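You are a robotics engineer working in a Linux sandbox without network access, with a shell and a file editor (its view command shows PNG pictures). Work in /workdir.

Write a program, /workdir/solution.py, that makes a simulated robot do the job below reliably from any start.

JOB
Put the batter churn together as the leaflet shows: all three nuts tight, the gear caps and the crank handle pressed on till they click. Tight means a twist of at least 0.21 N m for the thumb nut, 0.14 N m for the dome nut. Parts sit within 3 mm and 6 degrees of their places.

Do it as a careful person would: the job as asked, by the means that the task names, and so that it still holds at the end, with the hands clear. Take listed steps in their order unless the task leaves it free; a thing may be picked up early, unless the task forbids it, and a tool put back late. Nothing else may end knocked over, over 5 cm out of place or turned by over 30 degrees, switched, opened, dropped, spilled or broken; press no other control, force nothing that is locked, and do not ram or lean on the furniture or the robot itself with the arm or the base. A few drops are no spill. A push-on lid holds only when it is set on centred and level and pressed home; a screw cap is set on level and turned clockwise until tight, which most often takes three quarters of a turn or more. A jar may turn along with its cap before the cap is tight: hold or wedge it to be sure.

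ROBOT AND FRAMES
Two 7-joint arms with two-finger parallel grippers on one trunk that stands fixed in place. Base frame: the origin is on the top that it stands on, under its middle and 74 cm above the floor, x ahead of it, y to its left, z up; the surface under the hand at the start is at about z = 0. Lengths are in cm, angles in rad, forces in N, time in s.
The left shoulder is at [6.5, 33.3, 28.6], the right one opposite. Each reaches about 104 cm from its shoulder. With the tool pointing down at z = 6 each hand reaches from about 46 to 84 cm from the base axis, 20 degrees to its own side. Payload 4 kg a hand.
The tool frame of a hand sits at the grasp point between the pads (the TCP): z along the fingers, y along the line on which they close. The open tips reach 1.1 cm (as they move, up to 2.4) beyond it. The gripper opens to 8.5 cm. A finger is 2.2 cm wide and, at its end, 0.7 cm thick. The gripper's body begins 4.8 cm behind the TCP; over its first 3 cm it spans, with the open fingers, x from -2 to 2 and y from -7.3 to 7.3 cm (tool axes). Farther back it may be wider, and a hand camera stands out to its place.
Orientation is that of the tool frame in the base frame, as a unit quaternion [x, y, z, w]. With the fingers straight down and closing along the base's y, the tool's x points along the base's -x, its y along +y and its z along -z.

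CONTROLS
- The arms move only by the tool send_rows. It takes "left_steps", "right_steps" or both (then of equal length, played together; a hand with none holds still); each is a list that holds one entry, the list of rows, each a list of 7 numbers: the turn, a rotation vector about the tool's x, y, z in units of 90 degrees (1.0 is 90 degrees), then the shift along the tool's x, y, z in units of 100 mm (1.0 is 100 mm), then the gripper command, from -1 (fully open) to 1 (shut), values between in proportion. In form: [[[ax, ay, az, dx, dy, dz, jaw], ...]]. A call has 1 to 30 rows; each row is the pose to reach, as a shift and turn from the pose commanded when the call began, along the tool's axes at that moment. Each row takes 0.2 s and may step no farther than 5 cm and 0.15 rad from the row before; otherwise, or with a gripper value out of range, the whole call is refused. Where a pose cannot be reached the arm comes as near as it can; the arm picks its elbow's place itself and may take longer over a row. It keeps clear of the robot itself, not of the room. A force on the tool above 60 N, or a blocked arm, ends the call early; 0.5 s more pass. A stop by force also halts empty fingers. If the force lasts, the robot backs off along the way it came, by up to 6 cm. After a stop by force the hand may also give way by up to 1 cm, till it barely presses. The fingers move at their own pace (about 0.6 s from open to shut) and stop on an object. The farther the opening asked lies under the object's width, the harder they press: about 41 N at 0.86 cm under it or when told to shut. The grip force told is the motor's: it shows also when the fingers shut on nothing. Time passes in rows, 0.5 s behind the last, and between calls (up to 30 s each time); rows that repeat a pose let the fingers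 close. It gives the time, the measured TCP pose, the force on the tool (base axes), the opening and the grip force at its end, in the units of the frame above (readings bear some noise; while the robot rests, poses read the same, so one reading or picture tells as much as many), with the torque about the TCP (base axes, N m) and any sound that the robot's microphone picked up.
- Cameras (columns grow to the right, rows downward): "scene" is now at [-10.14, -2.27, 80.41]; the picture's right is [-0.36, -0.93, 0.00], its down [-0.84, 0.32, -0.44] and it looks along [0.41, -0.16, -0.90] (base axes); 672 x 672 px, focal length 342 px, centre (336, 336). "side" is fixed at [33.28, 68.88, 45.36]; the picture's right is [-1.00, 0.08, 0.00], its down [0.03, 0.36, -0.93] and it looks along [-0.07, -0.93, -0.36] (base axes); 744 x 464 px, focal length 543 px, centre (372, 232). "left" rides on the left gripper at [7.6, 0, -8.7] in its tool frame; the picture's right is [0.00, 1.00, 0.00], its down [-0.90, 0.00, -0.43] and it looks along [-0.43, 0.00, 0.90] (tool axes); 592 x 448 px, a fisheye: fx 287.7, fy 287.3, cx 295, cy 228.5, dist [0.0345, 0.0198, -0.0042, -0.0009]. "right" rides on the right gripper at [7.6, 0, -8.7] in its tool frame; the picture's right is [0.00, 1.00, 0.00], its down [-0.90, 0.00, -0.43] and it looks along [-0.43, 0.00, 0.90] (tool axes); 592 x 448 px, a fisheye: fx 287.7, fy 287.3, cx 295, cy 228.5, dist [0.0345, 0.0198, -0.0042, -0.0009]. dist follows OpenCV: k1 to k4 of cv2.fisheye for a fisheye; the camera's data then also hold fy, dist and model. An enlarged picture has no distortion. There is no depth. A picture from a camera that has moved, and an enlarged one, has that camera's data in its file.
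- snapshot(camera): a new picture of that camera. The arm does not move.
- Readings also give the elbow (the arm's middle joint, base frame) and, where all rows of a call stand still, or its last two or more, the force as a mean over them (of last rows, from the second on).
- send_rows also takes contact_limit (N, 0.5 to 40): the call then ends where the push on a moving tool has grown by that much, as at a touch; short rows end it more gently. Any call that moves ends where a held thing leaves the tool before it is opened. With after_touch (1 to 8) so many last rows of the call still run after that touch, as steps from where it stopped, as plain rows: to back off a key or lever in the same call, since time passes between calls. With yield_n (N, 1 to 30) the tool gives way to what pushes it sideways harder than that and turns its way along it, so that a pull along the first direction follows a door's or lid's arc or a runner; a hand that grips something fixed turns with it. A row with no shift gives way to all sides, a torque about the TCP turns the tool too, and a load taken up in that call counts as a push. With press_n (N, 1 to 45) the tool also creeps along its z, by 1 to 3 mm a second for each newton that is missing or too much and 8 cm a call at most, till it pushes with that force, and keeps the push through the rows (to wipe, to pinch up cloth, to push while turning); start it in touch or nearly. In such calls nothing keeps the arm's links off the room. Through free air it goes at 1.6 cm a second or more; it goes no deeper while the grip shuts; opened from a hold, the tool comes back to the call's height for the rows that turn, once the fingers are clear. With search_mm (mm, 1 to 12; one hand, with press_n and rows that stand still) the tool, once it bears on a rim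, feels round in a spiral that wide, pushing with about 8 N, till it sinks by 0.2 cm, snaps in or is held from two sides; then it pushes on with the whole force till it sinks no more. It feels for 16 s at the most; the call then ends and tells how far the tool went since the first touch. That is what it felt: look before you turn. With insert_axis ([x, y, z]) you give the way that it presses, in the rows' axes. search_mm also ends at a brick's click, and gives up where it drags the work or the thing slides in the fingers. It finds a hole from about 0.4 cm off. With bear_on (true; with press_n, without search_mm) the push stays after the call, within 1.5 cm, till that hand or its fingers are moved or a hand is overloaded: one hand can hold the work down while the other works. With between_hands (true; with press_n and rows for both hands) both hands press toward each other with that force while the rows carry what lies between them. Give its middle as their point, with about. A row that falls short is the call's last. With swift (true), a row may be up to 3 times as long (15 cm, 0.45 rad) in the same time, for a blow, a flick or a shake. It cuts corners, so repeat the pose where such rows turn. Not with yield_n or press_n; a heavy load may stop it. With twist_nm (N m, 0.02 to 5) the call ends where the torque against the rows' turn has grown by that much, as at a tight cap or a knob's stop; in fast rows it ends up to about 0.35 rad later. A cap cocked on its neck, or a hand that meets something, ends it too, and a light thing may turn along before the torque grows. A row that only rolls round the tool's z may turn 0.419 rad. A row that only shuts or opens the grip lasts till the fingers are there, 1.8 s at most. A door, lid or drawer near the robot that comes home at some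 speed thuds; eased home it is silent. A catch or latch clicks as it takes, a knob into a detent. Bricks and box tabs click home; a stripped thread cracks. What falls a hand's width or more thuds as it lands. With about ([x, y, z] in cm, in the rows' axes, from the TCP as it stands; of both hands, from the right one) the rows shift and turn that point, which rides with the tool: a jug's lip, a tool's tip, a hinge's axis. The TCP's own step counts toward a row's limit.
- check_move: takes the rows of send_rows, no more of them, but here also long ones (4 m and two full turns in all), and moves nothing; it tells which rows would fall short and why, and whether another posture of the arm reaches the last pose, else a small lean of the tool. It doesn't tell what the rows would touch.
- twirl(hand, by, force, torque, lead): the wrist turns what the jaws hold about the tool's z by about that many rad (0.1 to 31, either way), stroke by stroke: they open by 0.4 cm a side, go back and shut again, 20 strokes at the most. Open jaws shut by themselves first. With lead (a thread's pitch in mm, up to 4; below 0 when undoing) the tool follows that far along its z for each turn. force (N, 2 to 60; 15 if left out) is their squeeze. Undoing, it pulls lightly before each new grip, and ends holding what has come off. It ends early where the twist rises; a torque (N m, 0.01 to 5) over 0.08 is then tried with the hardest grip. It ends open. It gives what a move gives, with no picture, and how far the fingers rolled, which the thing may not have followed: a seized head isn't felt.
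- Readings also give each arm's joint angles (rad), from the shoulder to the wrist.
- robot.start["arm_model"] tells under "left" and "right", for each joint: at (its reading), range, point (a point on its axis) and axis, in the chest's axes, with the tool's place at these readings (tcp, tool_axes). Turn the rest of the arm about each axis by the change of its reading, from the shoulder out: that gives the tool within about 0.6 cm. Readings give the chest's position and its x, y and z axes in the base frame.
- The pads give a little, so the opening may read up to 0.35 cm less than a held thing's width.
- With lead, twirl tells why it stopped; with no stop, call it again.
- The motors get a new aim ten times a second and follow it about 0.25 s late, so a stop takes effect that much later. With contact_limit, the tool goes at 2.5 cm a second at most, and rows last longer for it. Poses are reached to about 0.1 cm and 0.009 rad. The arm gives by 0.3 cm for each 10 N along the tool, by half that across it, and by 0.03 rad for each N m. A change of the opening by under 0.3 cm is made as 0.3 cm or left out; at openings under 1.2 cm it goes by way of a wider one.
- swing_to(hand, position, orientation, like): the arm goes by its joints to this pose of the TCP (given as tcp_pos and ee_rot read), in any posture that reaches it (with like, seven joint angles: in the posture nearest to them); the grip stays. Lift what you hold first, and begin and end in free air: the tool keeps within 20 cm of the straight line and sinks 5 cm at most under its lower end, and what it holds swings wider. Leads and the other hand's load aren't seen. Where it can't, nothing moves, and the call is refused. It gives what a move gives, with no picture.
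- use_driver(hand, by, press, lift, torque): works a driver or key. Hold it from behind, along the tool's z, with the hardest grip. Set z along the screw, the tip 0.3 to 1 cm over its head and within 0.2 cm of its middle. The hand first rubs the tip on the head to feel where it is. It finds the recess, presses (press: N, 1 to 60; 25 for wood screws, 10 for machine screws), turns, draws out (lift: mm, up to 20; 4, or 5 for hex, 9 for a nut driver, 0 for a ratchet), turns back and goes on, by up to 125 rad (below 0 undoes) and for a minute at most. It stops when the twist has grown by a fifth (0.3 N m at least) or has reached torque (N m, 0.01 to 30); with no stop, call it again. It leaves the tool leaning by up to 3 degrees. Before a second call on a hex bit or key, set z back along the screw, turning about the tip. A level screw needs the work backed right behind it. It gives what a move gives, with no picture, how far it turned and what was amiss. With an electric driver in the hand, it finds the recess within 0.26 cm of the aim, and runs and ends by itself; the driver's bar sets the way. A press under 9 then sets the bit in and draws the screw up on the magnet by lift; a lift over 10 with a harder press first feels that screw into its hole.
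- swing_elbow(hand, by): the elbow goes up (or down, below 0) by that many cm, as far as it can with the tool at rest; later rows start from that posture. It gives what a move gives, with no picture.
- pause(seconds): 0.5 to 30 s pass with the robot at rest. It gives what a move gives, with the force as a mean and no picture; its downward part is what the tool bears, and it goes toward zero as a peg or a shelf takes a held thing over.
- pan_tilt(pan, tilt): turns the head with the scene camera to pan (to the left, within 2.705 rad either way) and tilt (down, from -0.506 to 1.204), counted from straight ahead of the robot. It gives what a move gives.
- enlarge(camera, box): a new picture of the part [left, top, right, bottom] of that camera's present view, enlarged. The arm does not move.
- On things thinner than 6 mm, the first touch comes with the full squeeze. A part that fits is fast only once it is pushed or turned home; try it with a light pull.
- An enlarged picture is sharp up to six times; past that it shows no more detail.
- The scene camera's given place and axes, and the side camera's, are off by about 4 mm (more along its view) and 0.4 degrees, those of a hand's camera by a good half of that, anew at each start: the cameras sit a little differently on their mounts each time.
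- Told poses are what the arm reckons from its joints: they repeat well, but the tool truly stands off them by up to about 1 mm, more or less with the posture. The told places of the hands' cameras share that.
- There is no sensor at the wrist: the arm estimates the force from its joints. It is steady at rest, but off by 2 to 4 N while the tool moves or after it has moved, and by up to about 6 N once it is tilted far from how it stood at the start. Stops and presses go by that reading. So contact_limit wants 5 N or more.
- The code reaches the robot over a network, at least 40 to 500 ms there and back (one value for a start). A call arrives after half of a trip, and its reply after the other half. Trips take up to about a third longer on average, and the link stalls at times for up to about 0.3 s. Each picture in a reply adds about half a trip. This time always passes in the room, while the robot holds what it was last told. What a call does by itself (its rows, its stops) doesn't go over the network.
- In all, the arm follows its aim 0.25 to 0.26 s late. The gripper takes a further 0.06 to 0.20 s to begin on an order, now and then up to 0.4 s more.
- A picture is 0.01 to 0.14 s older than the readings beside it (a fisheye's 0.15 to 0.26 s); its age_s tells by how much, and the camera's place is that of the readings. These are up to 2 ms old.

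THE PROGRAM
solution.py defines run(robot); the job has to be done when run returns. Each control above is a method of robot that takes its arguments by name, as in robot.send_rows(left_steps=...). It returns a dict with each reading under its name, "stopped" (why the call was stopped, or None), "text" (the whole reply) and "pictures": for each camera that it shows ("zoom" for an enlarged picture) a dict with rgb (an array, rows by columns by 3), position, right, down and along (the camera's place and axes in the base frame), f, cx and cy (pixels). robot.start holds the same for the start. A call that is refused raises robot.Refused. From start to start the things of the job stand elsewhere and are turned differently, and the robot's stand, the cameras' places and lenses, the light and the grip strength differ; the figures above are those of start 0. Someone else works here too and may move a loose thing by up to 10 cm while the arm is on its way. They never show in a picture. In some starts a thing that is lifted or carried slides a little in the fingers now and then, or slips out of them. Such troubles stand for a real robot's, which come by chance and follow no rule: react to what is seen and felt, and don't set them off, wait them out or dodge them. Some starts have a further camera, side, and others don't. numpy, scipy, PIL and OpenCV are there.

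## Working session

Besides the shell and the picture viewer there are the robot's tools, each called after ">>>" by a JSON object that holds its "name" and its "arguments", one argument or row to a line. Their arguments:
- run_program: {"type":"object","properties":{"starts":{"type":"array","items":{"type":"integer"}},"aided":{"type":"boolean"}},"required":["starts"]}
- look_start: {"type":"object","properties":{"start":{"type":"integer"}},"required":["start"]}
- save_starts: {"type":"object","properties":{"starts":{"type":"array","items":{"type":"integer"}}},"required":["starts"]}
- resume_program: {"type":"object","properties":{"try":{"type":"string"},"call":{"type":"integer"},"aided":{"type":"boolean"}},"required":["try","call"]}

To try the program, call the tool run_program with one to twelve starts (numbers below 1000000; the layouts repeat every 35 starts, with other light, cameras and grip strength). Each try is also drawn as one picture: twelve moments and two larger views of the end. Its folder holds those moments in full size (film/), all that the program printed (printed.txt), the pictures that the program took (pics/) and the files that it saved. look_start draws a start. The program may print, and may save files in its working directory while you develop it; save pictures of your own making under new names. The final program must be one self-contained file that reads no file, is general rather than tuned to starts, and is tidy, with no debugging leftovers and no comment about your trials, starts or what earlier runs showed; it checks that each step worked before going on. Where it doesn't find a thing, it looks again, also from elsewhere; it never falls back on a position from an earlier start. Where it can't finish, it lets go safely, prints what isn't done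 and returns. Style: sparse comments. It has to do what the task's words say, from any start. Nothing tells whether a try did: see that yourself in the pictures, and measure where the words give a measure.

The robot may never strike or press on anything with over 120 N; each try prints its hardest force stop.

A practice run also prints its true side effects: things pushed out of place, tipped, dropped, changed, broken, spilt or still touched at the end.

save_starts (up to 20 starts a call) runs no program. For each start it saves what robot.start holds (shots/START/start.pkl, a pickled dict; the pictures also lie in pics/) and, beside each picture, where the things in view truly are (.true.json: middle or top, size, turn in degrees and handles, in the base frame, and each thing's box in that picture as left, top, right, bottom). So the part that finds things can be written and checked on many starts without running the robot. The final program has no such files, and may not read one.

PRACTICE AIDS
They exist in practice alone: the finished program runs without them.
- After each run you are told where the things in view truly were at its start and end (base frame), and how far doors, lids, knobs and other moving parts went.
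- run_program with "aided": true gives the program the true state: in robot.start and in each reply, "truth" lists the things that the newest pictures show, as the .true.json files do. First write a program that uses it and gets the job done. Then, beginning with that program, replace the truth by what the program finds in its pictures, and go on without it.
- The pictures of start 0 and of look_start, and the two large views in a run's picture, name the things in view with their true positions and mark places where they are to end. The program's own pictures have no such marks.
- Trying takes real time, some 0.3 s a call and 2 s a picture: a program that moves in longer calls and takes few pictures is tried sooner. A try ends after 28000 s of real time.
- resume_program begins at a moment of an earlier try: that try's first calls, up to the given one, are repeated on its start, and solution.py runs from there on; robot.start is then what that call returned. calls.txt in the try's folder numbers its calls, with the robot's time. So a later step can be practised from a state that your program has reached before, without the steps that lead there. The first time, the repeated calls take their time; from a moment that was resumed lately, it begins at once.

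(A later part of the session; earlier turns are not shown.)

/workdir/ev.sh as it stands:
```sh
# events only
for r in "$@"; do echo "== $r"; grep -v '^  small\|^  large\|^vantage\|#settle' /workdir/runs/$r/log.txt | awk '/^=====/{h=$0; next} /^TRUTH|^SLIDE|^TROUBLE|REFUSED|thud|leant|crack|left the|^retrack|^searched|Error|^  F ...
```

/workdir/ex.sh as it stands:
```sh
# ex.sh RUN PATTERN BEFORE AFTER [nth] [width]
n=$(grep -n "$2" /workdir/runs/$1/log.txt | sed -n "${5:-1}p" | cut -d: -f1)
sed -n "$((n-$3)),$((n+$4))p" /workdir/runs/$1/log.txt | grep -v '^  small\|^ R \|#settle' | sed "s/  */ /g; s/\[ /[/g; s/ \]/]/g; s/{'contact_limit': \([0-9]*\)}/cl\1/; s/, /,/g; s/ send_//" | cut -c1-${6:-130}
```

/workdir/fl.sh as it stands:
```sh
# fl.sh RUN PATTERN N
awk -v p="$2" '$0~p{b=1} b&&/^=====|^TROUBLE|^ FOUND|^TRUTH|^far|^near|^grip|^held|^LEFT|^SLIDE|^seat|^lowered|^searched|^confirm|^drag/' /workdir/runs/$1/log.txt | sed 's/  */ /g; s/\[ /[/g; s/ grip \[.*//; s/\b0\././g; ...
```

```bash
cd /workdir; sed -n '/^class Fit/,/^class Map/p' src/c_vision.py; sed -n '/^def crank_shape/,/^def dome/p' src/b_shapes.py; grep -n "CRANK\|CAP_Z\|GEAR_Z" src/b_shapes.py | head; cat lib.py
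```

```text
class Fit:
    """A shape's pose refined on the edges in some views.

    score: the share of its edges that were found. weakest: that share for the direction in which it is least.
    """

    def __init__(self, shape, views, pose, spread, reach=0.25, cover=None, prior=None):
        prior = pose if prior is None else prior
        spread, values = np.array(spread, float), six_of(inverse(prior) @ pose)
        self.pose, self.score, self.weakest, self.count = pose, 0.0, 0.0, 0
        for share in (1, 0.7, 0.45, 0.3, 0.15, 0.1):
            reaches = [max(2.5, share * reach * view.scale(self.pose[:3, 3])) for view in views]
            found = [matches(shape, view, self.pose, r, cover) for view, r in zip(views, reaches)]
            weight = np.concatenate([match[3] for match in found])
            if len(weight) < 8:
                return

            def misses(values):
                placed = prior @ twist(values)
                return np.concatenate([((view.project(apply(placed, points)) - uv) * normal).sum(1)
                                       for view, (points, uv, normal, _) in zip(views, found)])

            values = solve(misses, values, spread, weight, max(0.8, np.mean(reaches) / 4), 2)
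            self.pose = prior @ twist(values)
        slack = np.concatenate([np.full(len(match[3]), np.hypot(0.9, 0.012 * view.scale(self.pose[:3, 3])))
                                for view, match in zip(views, found)])
        hits = weight * np.exp(-0.5 * (misses(values) / slack) ** 2)
        facing = (np.concatenate([match[2] for match in found]) @ ring(1, 16).T) ** 8
        self.count, self.score = len(hits), hits.sum() / (len(hits) + 4)
        self.weakest = (hits @ facing / (facing.sum(0) + 1)).min()

    @property
    def merit(self):
        """The score, lowered where only edges that run one way were found."""
        return min(self.score, self.weakest + 0.25)


def locate(shape, views, poses, offsets, step, spread, cover=None, keep=3):
    starts = scan(shape, views, poses, offsets, step, cover, keep)
    return max((Fit(shape, views, start, spread, 1.8 * step, cover) for start in starts), key=lambda fit: fit.score)



class Map:
def crank_shape():
    half = [(6.7, 0.35), (6.05, 0.9), (0.8, 1.5), (-0.8, 1.5), (-1.5, 0.8)]
    outline = np.array(half + [(x, -y) for x, y in half[::-1]])
    shape = Shape(0.25).prism(outline, 0, CRANK_THICK, tone=RED, crease=UNSEEN)
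    shape.slab(ring(0.33, 12), CRANK_THICK, 2.4, (CRANK_REACH, 0)).circle(0.35, 2.4, (CRANK_REACH, 0), tones=(ANY, PALE))
    return shape + Shape(0.15).rim(oblong(0.8, 0.8), CRANK_THICK, tones=(RED, LIGHT), hole=True)


def dome_nut_shape():
176:BEATER_X, SLOT_X, GEAR_Z, CAP_Z, CRANK_Z, DOME_Z, PIN_TOP = 3.4, 6.3, 0.7, 2.5, 4.1, 5.3, 6.2
177:CRANK_REACH, CRANK_THICK = 5.75, 1.1
216:    fine = Shape(0.25).cone(0, GEAR_Z, 0.9, tone=PALE, top=PALE, base=False, sides=False)
217:    fine.slab(ring(0.4, 12), GEAR_Z, DOME_Z).slab(ring(0.3, 8), DOME_Z, PIN_TOP - 0.1).circle(0.2, PIN_TOP)
247:    shape.prism(oblong(0.335, 0.335), 0.7, CAP_Z, crease=UNSEEN, base=False, uprights=True)
248:    return shape.cone(CAP_Z, 3.1, 0.28, top=None, base=False).cone(3.1, 3.2, 0.28, 0.21, top=ANY, base=False, sides=False)
252:    shape = Shape(0.07).rim(oblong(0.315, 0.315), CAP_Z, tones=(LIGHT, LIGHT)).rim(oblong(0.355, 0.355), CAP_Z, tones=(DARK, UNSEEN))
296:    shape = Shape(0.25).prism(outline, 0, CRANK_THICK, tone=RED, crease=UNSEEN)
297:    shape.slab(ring(0.33, 12), CRANK_THICK, 2.4, (CRANK_REACH, 0)).circle(0.35, 2.4, (CRANK_REACH, 0), tones=(ANY, PALE))
298:    return shape + Shape(0.15).rim(oblong(0.8, 0.8), CRANK_THICK, tones=(RED, LIGHT), hole=True)
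import glob,pickle,json
from PIL import Image
for _f in sorted(glob.glob('/workdir/src/[a-i]_*.py')): exec(compile(open(_f).read(),_f,'exec'))
np.set_printoptions(precision=2,suppress=True,linewidth=170)
from tr import truth
def views_of(run):
    return [(s,View(p,T,MOUNT,8.5),q) for s,p,T,q in pickle.load(open(run+'/survey.pkl','rb'))]
def draw(view,shape,pose,im=None,col=(0,255,255),gain=1.3):
    im=np.clip(view.rgb*gain,0,255).astype(np.uint8) if im is None else im
    for u in view.sight(shape,pose)[1]: cv2.circle(im,(int(u[0]*16),int(u[1]*16)),14,col,-1,cv2.LINE_AA,4)
    return im
def save(ims,cols,w=None,name='m'):
    ims=[cv2.resize(m,(w,int(m.shape[0]*w/m.shape[1])),interpolation=cv2.INTER_AREA) if w else m for m in ims]
    h=max(m.shape[0] for m in ims); w=max(m.shape[1] for m in ims); W=np.zeros((h*((len(ims)+cols-1)//cols),w*cols,3),np.uint8)
    for i,m in enumerate(ims): W[i//cols*h:i//cols*h+m.shape[0],i%cols*w:i%cols*w+m.shape[1]]=m
    Image.fromarray(W).save(f'/workdir/pics/{name}.png')
def dbg(*a): pass
def V(run,n):
    p,tool,mount,opening,arms=pickle.load(open(f'/workdir/runs/{run}/v/{n}.pkl','rb')); p['rgb']=cv2.imdecode(p['rgb'],1)
    a=Shape(); a.solids=arms or []
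    return View(p,tool,mount,opening,a)
def allV(run): 
    import os
    return {n:V(run,n) for n in range(2,len(os.listdir(f'/workdir/runs/{run}/v')))}
def crop(view,shape,pose,r,size=300,gain=1.4,cover=None,at=None):
    c=apply(pose,(shape.cloud.min(0)+shape.cloud.max(0))/2) if at is None else at; u=view.project(c[None])[0]; k=size/2/(r*view.scale(c))
    im=cv2.warpAffine(np.clip(view.rgb*gain,0,255).astype(np.uint8),np.array([[k,0,size/2-k*u[0]],[0,k,size/2-k*u[1]]]),(size,size),flags=cv2.INTER_CUBIC)
    for p in (view.sight(shape,pose,cover)[1]-u)*k+size/2: cv2.circle(im,(int(p[0]*16),int(p[1]*16)),14,(0,255,255),-1,cv2.LINE_AA,4)
    return im
class _R:
    Refused=Exception
def offline(path):
    things,wall,hands,readings,start,*rest=pickle.load(open('/workdir/runs/'+path,'rb'))
    r=_R(); r.start={**start,**readings}; w=globals().get('Assembler',Handler)(r); w.scene.right_wall=wall
    K={k.name:k for k in LARGE+SMALL+(RACK,LEAFLET)}
    if rest: w.scene.clutter=rest[0]
    for n,p,s,f in things: t=Thing(K[n],p,s); t.fitted=f; w.scene.things.append(t)
    for h,(m,j) in zip(w.hands,hands): h.mount,h.jaw=m,j
    return w
```

```bash
cd /workdir; for r in 84 81 41 89; do W=125 sh ev.sh 027_start$r | awk '/===== (stage )?crank arm|^==[ ]/{b=1} /^== /{print; b=0} b' | grep -v "^ #\|large gear \[" | head -48; done
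```

```text
== 027_start84
===== crank arm right 1.23 lean 0.0 [31.73 -28.74 1.6]
searched -0.28 [-0.09 -1.54]
TRUTH 883 crank arm [29.7, 13.9, 16.7] -95.0 0 -> [29.6, 13.7, 16.5] -95.0 12
TROUBLE the crank arm does not sit in its place
===== crank arm left 1.9 lean 0.15 [29.52 13.64 16.15]
TRUTH CHAOS drop crank arm 1.1
TRUTH 902 crank arm [29.6, 13.6, 22.5] -95.0 7 -> [29.6, 13.7, 16.0] -97.0 29
TROUBLE the crank arm has slipped out of the fingers
TRUTH-MISS crank arm [44.4 13.4 1.7] 0.47 err [14.84 -0.32 -14.32] tilt 165/29 yaw -6/-97.0
===== stage crank arm right 2.85 1.32 w 2.35 lean 0.35 lay 2.89 [44.44 13.38 1.68] [46.75 1.37 4.82]
TROUBLE the crank arm is not where it was
TRUTH-MISS crank arm [30.8 9.1 1.9] 0.46 err [1.18 -4.61 -14.1] tilt 169/29 yaw 174/-97.0
TROUBLE the crank arm seems to lie where no hand can take it
TRUTH-MISS crank arm [37.3 22.6 2.6] 0.41 err [7.72 8.9 -13.41] tilt 84/29 yaw -7/-97.0
===== drag crank arm left [37.75 22.94 3.95] [0. 4.5 0.] 0 0.1
TROUBLE the crank arm lies otherwise
TROUBLE the crank arm seems to lie where no hand can take it
TRUTH-MISS crank arm [42.7 14.7 2.2] 0.52 err [13.06 0.97 -13.81] tilt 14/29 yaw -7/-97.0
===== drag crank arm right [42.96 14.59 2.31] [4.5 0. 0.] 0.35 0.1
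TROUBLE the crank arm is not where it was
TRUTH-MISS crank arm [23.5 14.2 13.2] 0.46 err [-6.09 0.52 -2.85] tilt 172/29 yaw 177/-97.0
===== drag crank arm left [23.06 14.23 14.42] [-0. -4.5 0.] 0 0
TROUBLE the crank arm has moved
===== drag crank arm left [24.34 14.87 14.59] [-1.72 -4.16 0.] 0 0
TROUBLE the crank arm has moved
===== stage crank arm left 6.54 1.27 w 3.0 lean 0.35 lay 3.07 [25.76 15.52 13.48] [46.73 1.82 3.8]
TROUBLE the crank arm has moved
===== stage crank arm left 7.0 1.18 w 2.35 lean 0.8 lay 1.1 [26.72 16.73 13.38] [54.75 48. 6.97]
TROUBLE the crank arm is not where it was
TRUTH-MISS crank arm [42.2 11.4 2.2] 0.44 err [12.61 -2.28 -13.76] tilt 20/29 yaw 177/-97.0
===== crank arm right 3.36 lean 0.15 [42.21 11.42 2.24]
TROUBLE the crank arm is not where it was
real 7658 cpu 1092 calls 1130 pics 427
== 027_start81
===== crank arm left 1.23 lean 0.15 [26.17 -24.42 1.57]
TRUTH CHAOS drop crank arm 2.6
TRUTH 694 crank arm [26.2, -24.4, 6.2] -86.0 0 -> [26.1, -23.8, 1.7] -87.0 0
TROUBLE the crank arm has slipped out of the fingers
===== crank arm left 1.56 lean 0.15 [26.12 -23.86 1.62]
TROUBLE the crank arm lies otherwise
===== stage crank arm right 10.5 1.5 w 2.35 lean 0.8 lay 1.1 [26.09 -23.91 0.09] [58.41 -13.59 6.97]
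TRUTH 727 crank arm [26.1, -23.8, 1.7] -87.0 0 -> [26.2, -24.0, 1.6] -87.0 0
TRUTH 727 crank handle [20.3, -27.0, 2.2] -86.0 0 -> [20.3, -27.2, 2.2] -86.0 0
TROUBLE the crank arm has something in the way of the fingers
===== crank arm left 2.21 lean 0.15 [26.23 -24.06 1.61]
TROUBLE the crank arm lies otherwise
===== stage crank arm right 7.32 1.69 w 3.0 lean 0.35 lay 3.08 [26.27 -24.08 0.22] [54.41 -18.25 3.43]
TROUBLE the crank arm has something in the way of the fingers
===== crank arm left 2.28 lean 0.15 [26.22 -24.01 1.62]
TROUBLE the crank arm lies otherwise
===== stage crank arm right 7.89 1.11 w 3.0 lean 0.35 lay 3.07 [26.29 -24.07 0.24] [54.98 -16.35 3.37]
TROUBLE the crank arm has something in the way of the fingers
===== crank arm left 1.94 lean 0.3 [26.16 -23.98 1.62]
TRUTH 820 crank arm [25.1, 13.0, 16.8] -94.0 1 -> [25.1, 12.8, 16.6] -94.0 6
===== dome nut right 0.34 lean 0.0 [29.07 -6.3 1.3]
TRUTH CHAOS drop dome nut 5.7
TROUBLE the dome nut has slipped out of the fingers
===== at dome nut left 0.03
TRUTH 890 crank arm [25.1, 12.8, 16.6] -94.0 6 -> [25.1, 12.8, 16.7] -95.0 4
===== crank handle left 0.38 lean 0.15 [20.32 -27.12 2.17]
TRUTH CHAOS drop crank handle 6.6
TRUTH 905 crank handle [20.4, -27.2, 6.8] -87.0 0 -> [20.4, -27.2, 2.2] -101.0 0
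TROUBLE the crank handle has slipped out of the fingers
===== crank handle left 0.58 lean 0.15 [20.39 -27.15 2.17]
searched 0.32 [0.09 -6.28]
TRUTH 950 crank arm [25.1, 12.8, 16.7] -95.0 4 -> [25.0, 12.9, 16.6] -94.0 4
searched -3.64 [-5.01 -19.88]
SLIDE 952 crank handle [-0.17 0.01 1.87] -> [0.09 0.14 1.59] at [24.4 7.3 14.] -177.0 32
TRUTH 953 bowl wiper [24.7, 9.2, 8.9] -96.0 0 -> [24.8, 9.2, 8.9] -95.0 2
SLIDE 954 crank handle [0.09 0.14 1.59] -> [0.4 0.09 0.62] at [24.4 7.3 21.] -178.0 34
TRUTH 954 bowl wiper [24.8, 9.2, 8.9] -95.0 2 -> [24.7, 9.2, 8.9] -96.0 0
TROUBLE the crank handle has shifted in the fingers
TRUTH 967 crank handle [54.3, -18.2, 2.4] -76.0 19 -> [54.9, -18.5, 1.8] -78.0 0
TRUTH 968 crank handle [54.9, -18.5, 1.8] -78.0 0 -> [54.9, -18.5, 1.8] -80.0 0
TROUBLE the crank handle had to be put down
===== crank handle right 0.32 lean 0.0 [54.94 -18.51 1.78]
TRUTH 1000 crank arm [25.0, 12.9, 16.6] -94.0 4 -> [25.1, 12.9, 16.6] -92.0 5
TRUTH 1002 crank handle [25.0, 9.6, 17.9] -82.0 5 -> [24.9, 9.6, 18.1] -82.0 4
===== at crank handle left 0.0
real 6608 cpu 546 calls 1016 pics 292
== 027_start41
===== crank arm left 2.0 lean 0.3 [23.04 -37.64 1.53]
TRUTH CHAOS drop crank arm 3.6
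TRUTH 776 crank arm [22.9, -37.8, 6.2] -97.0 0 -> [22.9, -37.3, 1.7] -97.0 0
TROUBLE the crank arm has slipped out of the fingers
===== crank arm left 2.2 lean 0.3 [23.04 -37.17 1.55]
TRUTH 816 crank arm [32.0, -0.5, 16.7] -105.0 0 -> [31.9, -0.6, 16.5] -105.0 11
===== at dome nut left 0.0
TRUTH 865 crank arm [31.9, -0.6, 16.5] -105.0 11 -> [32.0, -0.5, 16.6] -106.0 6
TRUTH 866 crank arm [32.0, -0.5, 16.6] -106.0 6 -> [31.9, -0.5, 16.7] -106.0 4
===== crank handle left 2.17 lean 0.6 [16.75 -39.04 2.14]
TRUTH CHAOS drop crank handle 3.9
TRUTH 883 crank handle [16.7, -39.2, 6.7] -98.0 1 -> [20.8, -37.3, 1.5] 62.0 83
TRUTH 884 crank handle [20.8, -37.3, 1.5] 62.0 83 -> [21.0, -36.8, 1.5] 62.0 83
TROUBLE the crank handle has slipped out of the fingers
===== crank handle right 4.03 lean 0.61 [21.09 -36.64 1.34]
TRUTH 920 crank arm [31.9, -0.5, 16.7] -106.0 4 -> [31.9, -0.5, 16.5] -106.0 6
TRUTH 921 crank handle [31.0, -3.7, 17.9] 21.0 6 -> [31.0, -3.7, 18.1] 21.0 4
TRUTH 921 crank arm [31.9, -0.5, 16.5] -106.0 6 -> [31.9, -0.6, 16.6] -106.0 4
===== at crank handle right 0.0
TRUTH 935 crank handle [31.0, -3.7, 18.1] 21.0 4 -> [30.4, -3.5, 18.1] 20.0 4
TRUTH 935 crank arm [31.9, -0.6, 16.6] -106.0 4 -> [31.6, -0.4, 16.7] -111.0 4
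TRUTH 936 crank handle [30.4, -3.5, 18.1] 20.0 4 -> [29.7, -3.1, 18.1] 19.0 4
TRUTH 936 crank arm [31.6, -0.4, 16.7] -111.0 4 -> [31.3, -0.2, 16.7] -119.0 4
TRUTH 937 crank handle [29.7, -3.1, 18.1] 19.0 4 -> [29.1, -2.7, 18.1] 19.0 4
TRUTH 937 crank arm [31.3, -0.2, 16.7] -119.0 4 -> [31.0, 0.0, 16.7] -126.0 4
TRUTH 938 crank handle [29.1, -2.7, 18.1] 19.0 4 -> [28.5, -2.2, 18.1] 18.0 4
TRUTH 938 crank arm [31.0, 0.0, 16.7] -126.0 4 -> [30.8, 0.2, 16.7] -133.0 4
TRUTH 939 crank handle [28.5, -2.2, 18.1] 18.0 4 -> [28.0, -1.6, 18.2] 16.0 3
TRUTH 939 crank arm [30.8, 0.2, 16.7] -133.0 4 -> [30.6, 0.5, 16.7] -141.0 3
===== at crank handle right 0.0
TROUBLE the crank handle is not where it was
===== at crank handle right 0.06
TROUBLE the crank handle is not where it was
===== at crank handle right 0.23
TROUBLE the crank handle is not where it was
===== at crank handle right 0.02
TROUBLE the crank handle is not where it was
===== at crank handle left 0.11
TRUTH 992 crank handle [28.0, -1.6, 18.2] 16.0 3 -> [27.6, -1.1, 18.2] 15.0 4
TRUTH 992 crank arm [30.6, 0.5, 16.7] -141.0 3 -> [30.4, 0.7, 16.7] -147.0 4
TRUTH 993 crank handle [27.6, -1.1, 18.2] 15.0 4 -> [27.3, -0.5, 18.1] 12.0 4
TRUTH 993 crank arm [30.4, 0.7, 16.7] -147.0 4 -> [30.3, 0.9, 16.7] -153.0 4
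TRUTH 994 crank handle [27.3, -0.5, 18.1] 12.0 4 -> [27.1, 0.1, 18.2] 9.0 4
TRUTH 994 crank arm [30.3, 0.9, 16.7] -153.0 4 -> [30.2, 1.2, 16.7] -160.0 4
TRUTH 995 crank handle [27.1, 0.1, 18.2] 9.0 4 -> [26.9, 0.7, 18.2] 6.0 4
TRUTH 995 crank arm [30.2, 1.2, 16.7] -160.0 4 -> [30.1, 1.5, 16.7] -166.0 4
TRUTH 996 crank handle [26.9, 0.7, 18.2] 6.0 4 -> [26.8, 1.4, 18.2] 4.0 4
== 027_start89
===== crank arm right 1.09 lean 0.0 [25.98 -63.89 1.56]
TRUTH CHAOS drop crank arm 0.6
TRUTH 710 crank arm [26.0, -63.9, 6.8] -108.0 2 -> [26.1, -63.6, 1.7] -108.0 0
TROUBLE the crank arm has slipped out of the fingers
===== crank arm right 2.42 lean 0.0 [26.04 -63.62 1.49]
TRUTH 745 crank arm [23.9, -15.2, 16.8] 83.0 1 -> [23.9, -15.1, 16.5] 83.0 11
===== at dome nut right 0.0
TRUTH 792 crank arm [23.9, -15.1, 16.5] 83.0 11 -> [23.9, -15.2, 16.6] 82.0 7
TRUTH 793 crank arm [23.9, -15.2, 16.6] 82.0 7 -> [23.9, -15.2, 16.7] 82.0 4
===== crank handle right 0.09 lean 0.0 [19.53 -64.18 2.18]
TRUTH 825 crank arm [23.9, -15.2, 16.7] 82.0 4 -> [23.9, -15.2, 16.5] 82.0 6
TRUTH 827 crank handle [24.5, -11.8, 17.8] 23.0 7 -> [24.4, -11.9, 18.1] 23.0 4
TRUTH 827 crank arm [23.9, -15.2, 16.5] 82.0 6 -> [23.9, -15.1, 16.6] 81.0 4
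===== at crank handle left 0.0
TROUBLE the crank handle is not where it was
===== at crank handle left 0.09
TROUBLE the crank handle is not where it was
===== at crank handle left 0.08
TROUBLE the crank handle is not where it was
===== at crank handle right 0.08
TRUTH 876 crank handle [24.4, -11.9, 18.1] 23.0 4 -> [25.2, -12.1, 18.1] 22.0 4
TRUTH 876 crank arm [23.9, -15.1, 16.6] 81.0 4 -> [24.3, -15.3, 16.7] 75.0 4
TRUTH 877 crank handle [25.2, -12.1, 18.1] 22.0 4 -> [25.9, -12.3, 18.1] 20.0 4
TRUTH 877 crank arm [24.3, -15.3, 16.7] 75.0 4 -> [24.6, -15.4, 16.7] 69.0 4
TRUTH 878 crank handle [25.9, -12.3, 18.1] 20.0 4 -> [26.5, -12.6, 18.1] 18.0 4
TRUTH 878 crank arm [24.6, -15.4, 16.7] 69.0 4 -> [24.9, -15.5, 16.7] 62.0 4
TRUTH 879 crank handle [26.5, -12.6, 18.1] 18.0 4 -> [27.0, -13.0, 18.1] 17.0 4
TRUTH 879 crank arm [24.9, -15.5, 16.7] 62.0 4 -> [25.1, -15.7, 16.6] 56.0 4
TRUTH 880 crank handle [27.0, -13.0, 18.1] 17.0 4 -> [27.6, -13.5, 18.1] 15.0 4
TRUTH 880 crank arm [25.1, -15.7, 16.6] 56.0 4 -> [25.4, -15.9, 16.7] 49.0 4
===== at crank handle left 0.15
TROUBLE the crank handle is not where it was
===== at crank handle right 0.17
TRUTH 911 crank handle [27.6, -13.5, 18.1] 15.0 4 -> [28.1, -13.9, 18.1] 11.0 4
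TRUTH 911 crank arm [25.4, -15.9, 16.7] 49.0 4 -> [25.6, -16.1, 16.7] 42.0 4
TRUTH 912 crank handle [28.1, -13.9, 18.1] 11.0 4 -> [28.5, -14.5, 18.2] 8.0 4
TRUTH 912 crank arm [25.6, -16.1, 16.7] 42.0 4 -> [25.8, -16.4, 16.7] 36.0 4
TRUTH 913 crank handle [28.5, -14.5, 18.2] 8.0 4 -> [28.8, -15.1, 18.2] 5.0 4
TRUTH 913 crank arm [25.8, -16.4, 16.7] 36.0 4 -> [25.9, -16.6, 16.7] 29.0 4
TRUTH 914 crank handle [28.8, -15.1, 18.2] 5.0 4 -> [29.1, -15.7, 18.2] 3.0 4
TRUTH 914 crank arm [25.9, -16.6, 16.7] 29.0 4 -> [26.0, -16.9, 16.7] 23.0 4
TRUTH 915 crank handle [29.1, -15.7, 18.2] 3.0 4 -> [29.3, -16.3, 18.1] 1.0 4
TRUTH 915 crank arm [26.0, -16.9, 16.7] 23.0 4 -> [26.1, -17.2, 16.7] 16.0 4
===== at crank handle left 0.14
TRUTH 934 crank handle [29.3, -16.3, 18.1] 1.0 4 -> [29.4, -16.7, 18.1] -2.0 4
TRUTH 934 crank arm [26.1, -17.2, 16.7] 16.0 4 -> [26.1, -17.3, 16.7] 12.0 4
TRUTH 935 crank handle [29.4, -16.7, 18.1] -2.0 4 -> [29.4, -17.0, 18.1] -4.0 4
```

```bash
cd /workdir; for r in 89 41 45 36 37 73; do echo == $r; W=110 sh fl.sh 027_start$r "===== at crank handle" 200 | grep "^far\|^near\|^TROU" | head -14; done; sh ex.sh 027_start81 "searched -3.64" 16 6
```

```text
== 89
far crank handle 247 .23 46 [-.08 -.3 -. -. . . ]
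TROUBLE the crank handle is not where it was
far crank handle 250 .14 46 [1.2 .11 -.01 -. . . ]
TROUBLE the crank handle is not where it was
far crank handle 253 .23 46 [.84 .69 -.01 . . . ]
TROUBLE the crank handle is not where it was
far crank handle 256 .31 70 [-.59 -.8 .02 -. . . ]
near 257 .47 130 .52 [24.73 -11.8 16.44] tilt .079
far crank handle 259 .28 49 [-1.2 -.15 .27 .04 .07 -. ]
TROUBLE the crank handle is not where it was
far crank handle 262 .69 57 [.18 .34 -.28 .08 .01 -. ]
near 263 .55 127 .52 [27.52 -13.5 16.38] tilt .066
far crank handle 265 .77 57 [.2 -.02 -.26 -.04 -.01 . ]
near 266 .62 128 .53 [29.19 -16.31 16.4 ] tilt .062
== 41
far crank handle 295 .52 58 [-.02 -.21 -.01 . . -. ]
near 296 .46 120 .7 [30.97 -3.69 16.25] tilt .002
far crank handle 298 .11 58 [-.74 -.79 -.01 -. . -. ]
TROUBLE the crank handle is not where it was
far crank handle 301 .17 38 [.53 -.39 -.01 -. -. -. ]
TROUBLE the crank handle is not where it was
far crank handle 304 .24 48 [.47 -.17 . . . -. ]
TROUBLE the crank handle is not where it was
far crank handle 307 .08 58 [-.76 -.86 -. -. -. -. ]
TROUBLE the crank handle is not where it was
far crank handle 310 .57 61 [-.1 -.04 -.01 . . -. ]
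near 311 .61 144 .48 [28.1 -1.53 16.33] tilt .062
far crank handle 313 .64 69 [.25 .09 -.06 .01 -.02 -. ]
near 314 .53 138 .53 [26.94 1.42 16.25] tilt .07
== 45
far crank handle 349 .53 50 [.2 -.25 .03 . . . ]
near 350 .54 118 .54 [26.98 -13.26 16.34] tilt .001
far crank handle 352 .6 51 [-.14 .25 -. . -. .04]
near 353 .54 114 .45 [29.88 -11.79 16.22] tilt .0
far crank handle 355 .51 48 [.02 .19 -.03 . -. -.01]
near 356 .43 116 .41 [33.19 -12. 16.27] tilt .0
far crank handle 358 .54 38 [-.01 .01 -.05 . . .11]
near 359 .59 112 .7 [34.94 -13.14 16.36] tilt .072
== 36
far crank handle 304 .49 46 [.15 -.21 -. . . . ]
near 305 .41 107 .64 [20.63 9.55 16.26] tilt .001
== 37
far crank handle 316 .69 49 [.19 .02 -.03 -. . -.1 ]
near 317 .62 123 .49 [35.23 15.78 16.32] tilt .076
== 73
far crank handle 351 .39 38 [.19 .11 . -. . -. ]
near 352 .55 114 .64 [41.36 -20.29 16.27] tilt .078
far crank handle 354 .63 57 [.17 .08 -.12 .05 -. -. ]
near 355 .54 132 .62 [41.36 -17.07 16.34] tilt .078
far crank handle 357 .66 50 [-.01 -.05 -.03 . . -. ]
near 358 .41 127 .46 [39.48 -14.1 16.35] tilt .001
far crank handle 360 .68 38 [.03 .05 .04 . -. .02]
near 361 .44 124 .45 [38.9 -13.88 16.38] tilt .079
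 #937 t2783 l swing [24.98,16.8,24.34] F [-1.0,-0.6,1.2] w 2.3 34.9 
held 273 53/37 56/44 68/35 1 [-0.24 -0.09 0. -0.01 -0.01 -0.01] grip [-1.219,-0.0,2.819,-2.745,0.825,-0.824]
track 274 0.65 211 [0.33 0.28 0.02 0. 0. 0.15]
respin 275 0.69 68 [0.45 0.18 -0.09 0.16 0.44 -0.1]
 #943 t2792 l 5r j1.00 [24.94,6.32,21.3] F [-0.2,0.2,2.5] w 2.3 34.8 
seat 276 0.46 110 [0.73 -0.3 0.04 0. -0. -0.]
 #946 t2796 l 2r j1.00 [24.86,9.81,21.38] F [-0.9,-2.6,-0.1] w 2.3 34.7 
 #947 t2798 l 5r j1.00 [24.9,9.78,21.1] F [0.4,-1.6,0.0] w 2.3 34.9 
 #948 t2800 l 23r j1.00 cl7 [24.85,9.76,20.63] F [0.4,-1.7,1.2] w 2.3 34.9 STOP row 9 (left hand): touch 
lowered 1.28 [-0.61 -1.78]
 #949 t2804 l 8r j1.00 {'press_n': 10,'search_mm': 3,'insert_axis': [-0.5501551898119532,0.009164325850658175,0.8350121449737781]}
searched 0.32 [0.09 -6.28]
TRUTH 950 large gear [25.2,15.5,14.4] -4.0 0 -> [25.2,15.5,14.3] -1.0 0
TRUTH 950 crank arm [25.1,12.8,16.7] -95.0 4 -> [25.0,12.9,16.6] -94.0 4
 #950 t2814 l 8r j1.00 {'press_n': 10,'search_mm': 3,'insert_axis': [-0.5501551898119532,0.009164325850658175,0.8350121449737781]}
searched -3.64 [-5.01 -19.88]
 #951 t2816 l 8r j1.00 {'press_n': 16,'insert_axis': [-0.5501551898119532,0.009164325850658175,0.8350121449737781]} [24.5,7.97,15.
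SLIDE 952 crank handle [-0.17 0.01 1.87] -> [0.09 0.14 1.59] at [24.4 7.3 14.] -177.0 32
 #952 t2818 l 8r j1.00 {'press_n': 25,'insert_axis': [-0.5501551898119532,0.009164325850658175,0.8350121449737781]} [24.62,8.19,15
TRUTH 953 bowl wiper [24.7,9.2,8.9] -96.0 0 -> [24.8,9.2,8.9] -95.0 2
 #953 t2821 l 8r j1.00 {'press_n': 36,'insert_axis': [-0.5501551898119532,0.009164325850658175,0.8350121449737781]} [24.67,8.02,14
TRUTH 954 large gear [25.2,15.5,14.3] -1.0 0 -> [25.2,15.5,14.4] -3.0 0
```

```bash
cd /workdir; sed -n '/^def handle_shape/,$p' src/b_shapes.py | head -30; sed -n '/^class View/,/^class Fit/p' src/c_vision.py
```

```text
def handle_shape():
    shape = Shape(0.2).cone(0, 1.7, 0.9, 1.05, tone=DARK, top=None).cone(1.7, 2.55, 1.05, 1.24, tone=DARK, top=UNSEEN, base=False)
    return shape.cone(2.55, 3.3, 1.24, 1.11, tone=DARK, top=UNSEEN, base=False).slab(ring(0.4, 8), 3.3, 3.55) + bore_shape(0.38)


def tray_shape():
    shape = Shape(0.7).rim(oblong(14.5, 8.3, 1.0), 0.8, tones=(PALE, PALE))
    shape.cloud = shape.edges[:, 0] * (0.99, 0.98, 1.15)
    return shape


def rack_shape():
    shape = Shape(0.3).slab(oblong(12, 2.75), 0, 4.0) + Shape(1.0).rim(oblong(12, 2.75), 4.0)
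    for x in (-9.4, -2.2):
        shape.circle(1.6, 4.0, (x, 0), tones=(LIGHT, LIGHT), hole=True)
    return shape


def leaflet_shape():
    corners = np.array([(0, 21.2, 0.1), (0, -21.2, 0.1), (15.4, -21.2, 26.9), (15.4, 21.2, 26.9)])
    shape, face = Shape(0.6), unit(np.array([-26.8, 0, 15.4]))
    shape.solid(np.r_[corners, corners[2:] + 3 * X, corners[:2] + LEAFLET_DEPTH * X])
    for a, b in ((corners[0], corners[1]), (corners[1], corners[1:3].mean(0)), (corners[::3].mean(0), corners[0])):
        shape.edge(a, b, face, unit(np.cross(face, a - b)), PALE, PALE)
    return shape


def mast_shape():
    shape = Shape(0.8).slab(ring(5.8, 12), 0, 9).slab(oblong(8, 2.8), 8.5, 12.5)
    return shape.tube((-0.6, 0, 13), (-16.5, 0, 73), 2.5).tube((-16, 0, 77), (-13, 0, 85), 8)
class View:
    """A hand camera's picture with the place it was taken from."""

    def __init__(self, picture, tool, mount, opening, arms=None):
        self.rgb, self.tool, self.opening = np.ascontiguousarray(picture["rgb"]), tool, opening
        self.focal = np.array([picture["f"], picture.get("fy", picture["f"])])
        self.centre = np.array([picture["cx"], picture["cy"]])
        self.bend = picture["dist"] if picture.get("model") == "fisheye" else None
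        self.size = np.array(self.rgb.shape[1::-1])
        self.smooth = cv2.GaussianBlur(self.rgb.astype(np.float32), (0, 0), 0.8)
        self.cache = {}
        self.pose = tool @ mount
        self.screen = finger_shape(opening).moved(tool) + (arms or Shape())

    @property
    def eye(self):
        return self.pose[:3, 3]

    def pixels(self, local):
        if self.bend is None:
            return self.centre + self.focal * local[..., :2] / np.maximum(local[..., 2:], 0.1)
        radius = np.linalg.norm(local[..., :2], axis=-1, keepdims=True) + 1e-9
        angle = np.arctan2(radius, local[..., 2:])
        return self.centre + self.focal * local[..., :2] / radius * angle * np.polyval([*self.bend[::-1], 1], angle ** 2)

    def project(self, points):
        return self.pixels(apply(inverse(self.pose), points))

    def shows(self, points, margin=4):
        uv = self.project(points)
        inside = ((uv > margin) & (uv < self.size - 1 - margin)).all(1)
        if self.bend is not None:
            inside &= np.linalg.norm(uv - self.centre, axis=1) < 315 - margin
        inside[inside] = ~self.screen.hides(points[inside], self.eye, -0.06)
        return inside

    def scale(self, point):
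        """Pixels per cm at a point."""
        local = apply(inverse(self.pose), point)
        distance = np.linalg.norm(local)
        return self.focal[0] / distance * (max(local[2] / distance, 0.5) ** -1.5 if self.bend is None else 1)

    def slopes(self, blur):
        level = int(np.clip(np.round(np.log2(max(blur, 1e-3) / 1.1)), 0, 4))
        if level not in self.cache:
            image = self.smooth
            for _ in range(level):
                image = cv2.pyrDown(image)
            image = cv2.GaussianBlur(np.log(image + 14), (0, 0), 0.8)
            self.cache[level] = [cv2.Sobel(image, -1, dx, 1 - dx, scale=0.4) for dx in (1, 0)]
        return 2 ** level, self.cache[level]

    def sight(self, shape, pose, cover=None):
        """The shape's edge points that show here, with their normals in the picture and their contrast."""
        rows = shape.seen_from(apply(inverse(pose), self.eye))
        points = apply(pose, rows[:, 0])
        keep = self.shows(points)
        if cover is not None:
            keep &= ~cover.hides(points, self.eye, -0.04)
        rows = rows[keep]
        uv, ahead, out = (self.project(apply(pose, rows[:, 0] + 0.01 * step)) for step in (0, rows[:, 1], rows[:, 2]))
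        normal = unit(ahead - uv)[:, ::-1] * (1, -1)
        normal *= np.where(((out - uv) * normal).sum(1) < 0, -1, 1)[:, None]
        return rows[:, 0], uv, normal, rows[:, 3]

    def nearest_edges(self, uv, normal, tone, reach):
        """How far along each normal the best edge lies, and how strong it is."""
        steps = np.arange(-reach - 1.5, reach + 1.6, 0.5)
        line = uv[:, None] + normal[:, None] * steps[:, None]
        profile = sum(sample(self.smooth, line + k * (normal[:, ::-1] * (1, -1))[:, None]) for k in (-1.5, 0, 1.5)) / 3
        level = cv2.blur(profile, (11, 1), borderType=cv2.BORDER_REPLICATE)[:, 2:-2] + 14
        strength = contrast((profile[:, :-4] - profile[:, 4:]) / level, tone[:, None])
        steps, rows = steps[2:-2], np.arange(len(uv))
        peaks = (strength[:, 1:-1] >= strength[:, :-2]) & (strength[:, 1:-1] >= strength[:, 2:])
        merit = peaks * np.sqrt(np.maximum(strength[:, 1:-1], 0)) * np.exp(-0.5 * (steps[1:-1] / (0.6 * reach)) ** 2)
        k = merit.argmax(1) + 1
        before, peak, after = strength[rows, k - 1], strength[rows, k], strength[rows, k + 1]
        offset = steps[k] + 0.25 * np.clip((before - after) / np.minimum(before - 2 * peak + after, -1e-9), -1, 1)
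        return offset, peak * peaks[rows, k - 1]


def sample(image, uv):
    uv = uv.astype(np.float32)
    return cv2.remap(image, uv[..., 0], uv[..., 1], cv2.INTER_LINEAR, borderMode=cv2.BORDER_REPLICATE)


def contrast(step, tone):
    return np.where(tone.any(-1), (step * tone).sum(-1), 0.8 * np.linalg.norm(step, axis=-1))


def lattice(reach, step, axes=(X, Y)):
    ticks = np.arange(-int(reach / step), int(reach / step) + 1) * step
    return np.array(list(itertools.product(ticks, repeat=len(axes)))) @ np.array(axes)


def scan(shape, views, poses, offsets, step, cover=None, keep=3):
    """Tries each pose at each offset; returns the few that match the edges in the views best."""
    results = []
    for pose in poses:
        total, count = np.zeros(len(offsets)), 6
        for view in views:
            points, _, normal, tone = view.sight(shape, pose, cover)
            if not len(points):
                continue
            some = np.unique(np.linspace(0, len(points) - 1, 120).astype(int))
            points, normal, tone = apply(pose, points[some]), normal[some].astype(np.float32), tone[some]
            shrink, (across, down) = view.slopes(0.7 * step * view.scale(pose[:3, 3]))
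            uv = view.project(points + offsets[:, None]) / shrink
            across, down = sample(across, uv), sample(down, uv)
            outward = contrast(-across * normal[:, :1] - down * normal[:, 1:], tone.astype(np.float32))
            sideways = 0.8 * np.linalg.norm(across * normal[:, 1:] - down * normal[:, :1], axis=-1)
            total += np.tanh((outward - 0.7 * sideways) / 0.2).sum(1)
            count += len(points)
        for _ in range(min(keep, 2)):
            best = total.argmax()
            results.append((total[best] / count, frame(offsets[best]) @ pose))
            total[np.linalg.norm(offsets - offsets[best], axis=1) < 2.5 * step] = -1e9
    return [pose for _, pose in sorted(results, key=lambda result: -result[0])[:keep]]


def matches(shape, view, pose, reach, cover=None):
    """Model points with the picture's edge points that belong to them."""
    points, uv, normal, tone = view.sight(shape, pose, cover)
    if not len(points):
        return points, uv, normal, np.zeros(0)
    offset, strength = view.nearest_edges(uv, normal, tone, reach)
    return points, uv + normal * offset[:, None], normal, np.clip((strength - 0.025) / 0.06, 0, 1)


def solve(misses, values, spread, weight, softness, rounds=3):
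    """Robust least squares on pixel misses, with the values drawn toward zero by their spread."""
    for _ in range(rounds):
        miss = misses(values)
        slope = np.column_stack([(misses(values + 1e-4 * step) - miss) / 1e-4 for step in np.eye(len(values))])
        trust = 0.25 * weight / (1 + (miss / softness) ** 2) / max(softness, 1) ** 2
        normal = slope.T @ (slope * trust[:, None]) + np.diag(spread ** -2.0)
        values = values - np.linalg.solve(normal, slope.T @ (trust * miss) + values / spread ** 2)
    return values


class Fit:
```

```bash
cd /workdir; cat v1.py; python v1.py 4 400 027_start89:247 027_start89:250 027_start89:262 027_start89:263 027_start41:298 027_start41:301 027_start41:310 027_start81:276
```

```text
exec(open('lib.py').read())
import sys
ims=[]
for a in sys.argv[3:]:
    r,n=a.split(':'); ims.append(np.clip(V(r,int(n)).rgb*1.4,0,255).astype(np.uint8))
save(ims,int(sys.argv[1]),int(sys.argv[2]))
```

View /workdir/pics/m.png

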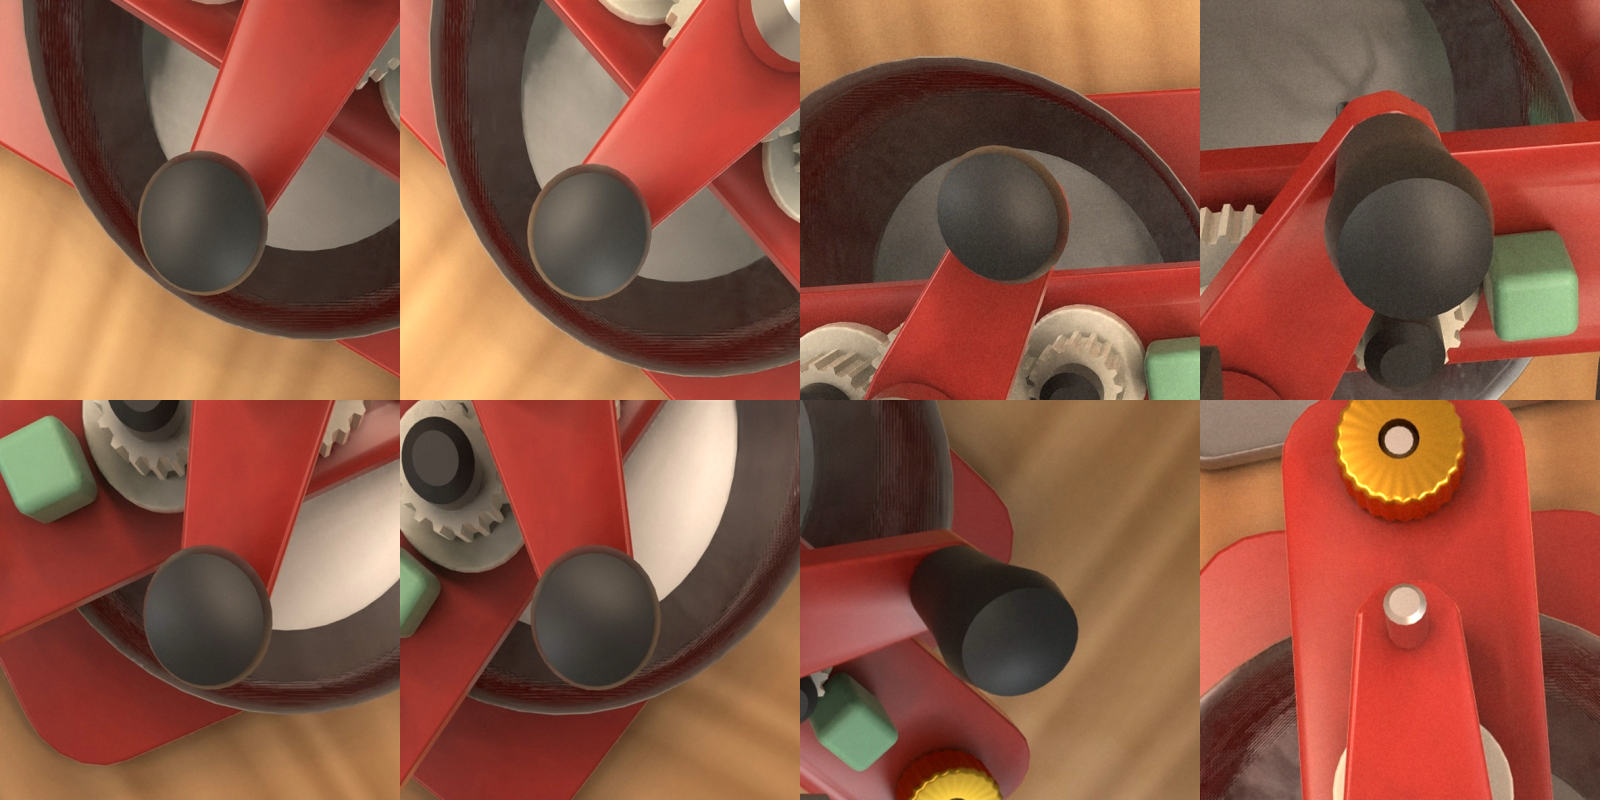

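```bash
cd /workdir; cat g7.py; cat g9.py | head -40; W=150 sh fl.sh 027_start81 "TRUTH 905 crank handle" 24; grep "crank handle" runs/027_start81/truth.txt | sed -n 1,30p | tail -14; grep -n "crank_pin_shape" -A4 src/b_shapes.py
```

```text
exec(open('lib.py').read())
def dbg(*a): print(*a[:5])
class H:
    def __init__(s,kind,views,grip,opening): s.load=Thing(kind,np.eye(4)); s.v=views; s.pose=views[0].tool; s.grip=grip; s.opening=opening
    def inspect(s,*a): return s.v
def vs(run,side,ns):
    w=offline(run+'/ck_calib.pkl'); o=[]
    for n in ns:
        v=V(run,n); v.pose=v.tool@getattr(w,side).mount; v.n=n; o.append(v)
    return o
if __name__=='__main__':
    ims=[]
    v=vs('023_start13','left',[68]); h=H(BOWL,v,inverse(shift(z=-4.52)@v[0].tool)@upright((42.33,44.78,0.05)),0.3); Handler.gauge(h); ims.append(draw(v[0],BOWL.shape,h.pose@h.grip))
    for n in (74,80):
        v=vs('023_start13','left',[n]); h=H(BOWL,v,h.grip,0.3); Handler.gauge(h); ims.append(draw(v[0],BOWL.shape,h.pose@h.grip))
    v=vs('023_start18','right',[91,92,93]); h=H(BRIDGE,v,inverse(shift(z=-4.54)@v[0].tool)@upright((14.23,4.95,2.84),1.1687),0.8); Handler.gauge(h)
    v=vs('023_start13','left',[81]); seated=upright((36.75,7.45,1.4))
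    tries = [raised(seated, z) @ turn(heading(k * PI / 4), tilt) for z in np.arange(0, 2.5, 0.4) for k, tilt in [(0, 0), *itertools.product(range(8), (0.1, 0.25))]]
    f=locate(BOWL.shape,v,tries,lattice(0.6,0.2),0.2,LOOSE,None,6); print(f.score,f.pose[:3,3],tilt_of(f.pose)); ims.append(draw(v[0],BOWL.shape,f.pose))
    f=Fit(BOWL.shape,v,seated,(0.3,0.3,0.3,0.1,0.1,0.1),0.6); print(f.score,f.pose[:3,3],tilt_of(f.pose))
    save(ims,2,480)
exec(open('g7.py').read().split("if __name__")[0])
import re
def case(run,n):
    L=open(f'runs/{run}/log.txt').read().split('\n'); i=next(i for i,l in enumerate(L) if l.startswith(f'held {n} '))
    head=next(l for l in L[i::-1] if l.startswith('=====')); name,side=re.match(r'===== (?:stage )?(.*) (left|right)',head).groups()
    kind={k.name:k for k in SMALL+LARGE}[name]; v=vs(run,side,range(n,min(n+len(kind.spots),10000))) if kind is BRIDGE else vs(run,side,[n])
    v=[x for x in v if np.allclose(x.tool,v[0].tool,atol=0.02)]
    op=float(re.search(r' w (\S+)',next(l for l in L[i::-1] if ' w ' in l and l.startswith('   #')))[1])
    h=H(kind,v,twist(np.array(eval(L[i].split('grip ')[1]))),op); h.span=kind.hold[0]
    return h
if __name__=='__main__':
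    ims=[]
    for run,n in (('025_start50',228),('025_start39',106),('025_start39',114),('025_start53',96)):
        h=case(run,n); k=h.load.kind; ims.append(crop(h.v[-1],k.shape,h.pose@h.grip,min(k.radius,5.5)+0.4,380))
    save(ims,4)
TRUTH 905 crank handle [20.4,-27.2,6.8] -87.0 0 -> [20.4,-27.2,2.2] -101.0 0
TROUBLE the crank handle has slipped out of the fingers
LEFT 907 crank handle [20.4,-27.2,2.2] -101.0 0
 FOUND crank handle [20.4 -27.2 2.2] .84 err [-.01 .05 -.03] tilt 0/0 yaw -0/-101.0
===== crank handle left .58 lean .15 [20.39 -27.15 2.17]
far crank handle 269 .75 58 [.05 -.04 -.03 -. . . ]
near 270 .57 133 .68 [20.4 -27.22 .32] tilt .002
grip 2.38
held 271 57/22 83/83 85/84 1 [-.36 -.06 -.08 -.08 .01 -.05]
held 272 28/16 34/16 68/50 2 [-.22 -.07 -4.72 -.01 -4.25 -.01]
held 273 53/37 56/44 68/35 1 [-.24 -.09 . -.01 -.01 -.01]
seat 276 .46 110 [.73 -.3 .04 . -. -. ]
lowered 1.28 [-.61 -1.78]
searched .32 [.09 -6.28]
TRUTH 950 large gear [25.2,15.5,14.4] -4.0 0 -> [25.2,15.5,14.3] -1.0 0
TRUTH 950 crank arm [25.1,12.8,16.7] -95.0 4 -> [25.0,12.9,16.6] -94.0 4
searched -3.64 [-5.01 -19.88]
SLIDE 952 crank handle [-.17 .01 1.87] -> [.09 .14 1.59] at [24.4 7.3 14. ] -177.0 32
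TRUTH 953 bowl wiper [24.7,9.2,8.9] -96.0 0 -> [24.8,9.2,8.9] -95.0 2
TRUTH 954 large gear [25.2,15.5,14.3] -1.0 0 -> [25.2,15.5,14.4] -3.0 0
SLIDE 954 crank handle [.09 .14 1.59] -> [.4 .09 .62] at [24.4 7.3 21. ] -178.0 34
TRUTH 954 bowl wiper [24.8,9.2,8.9] -95.0 2 -> [24.7,9.2,8.9] -96.0 0
held 278 24/12 24/19 40/30 2 [2.31 -.31 -3.67 .09 2.81 .2 ]
held 279 27/19 31/18 39/27 0 [.03 -.01 . . -. .01]
946 crank handle [24.6, 9.1, 19.8] -172.0 21
947 crank handle [24.7, 9.1, 19.5] -172.0 21
948 crank handle [24.6, 9.0, 19.1] -172.0 22
949 crank handle [24.7, 8.5, 18.1] -173.0 23
950 crank handle [24.2, 7.1, 14.2] -175.0 23
951 crank handle [24.3, 7.2, 14.2] -175.0 24
952 crank handle [24.4, 7.3, 14.0] -177.0 32
953 crank handle [24.4, 7.3, 14.0] -178.0 34
954 crank handle [24.4, 7.3, 21.0] -178.0 34
955 crank handle [21.2, 16.2, 24.0] -175.0 33
957 crank handle [21.2, 16.2, 24.0] -175.0 33
958 crank handle [17.7, 12.6, 23.8] -171.0 17
960 crank handle [17.7, 12.6, 23.8] -171.0 17
961 crank handle [24.8, 2.1, 23.8] -156.0 18
195:def crank_pin_shape():
196-    return Shape(0.07).circle(0.35, 1.3, tones=(PALE, PALE)).circle(0.27, 1.4, tones=(PALE, ANY))
197-
198-
199-def foot_shape():
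```

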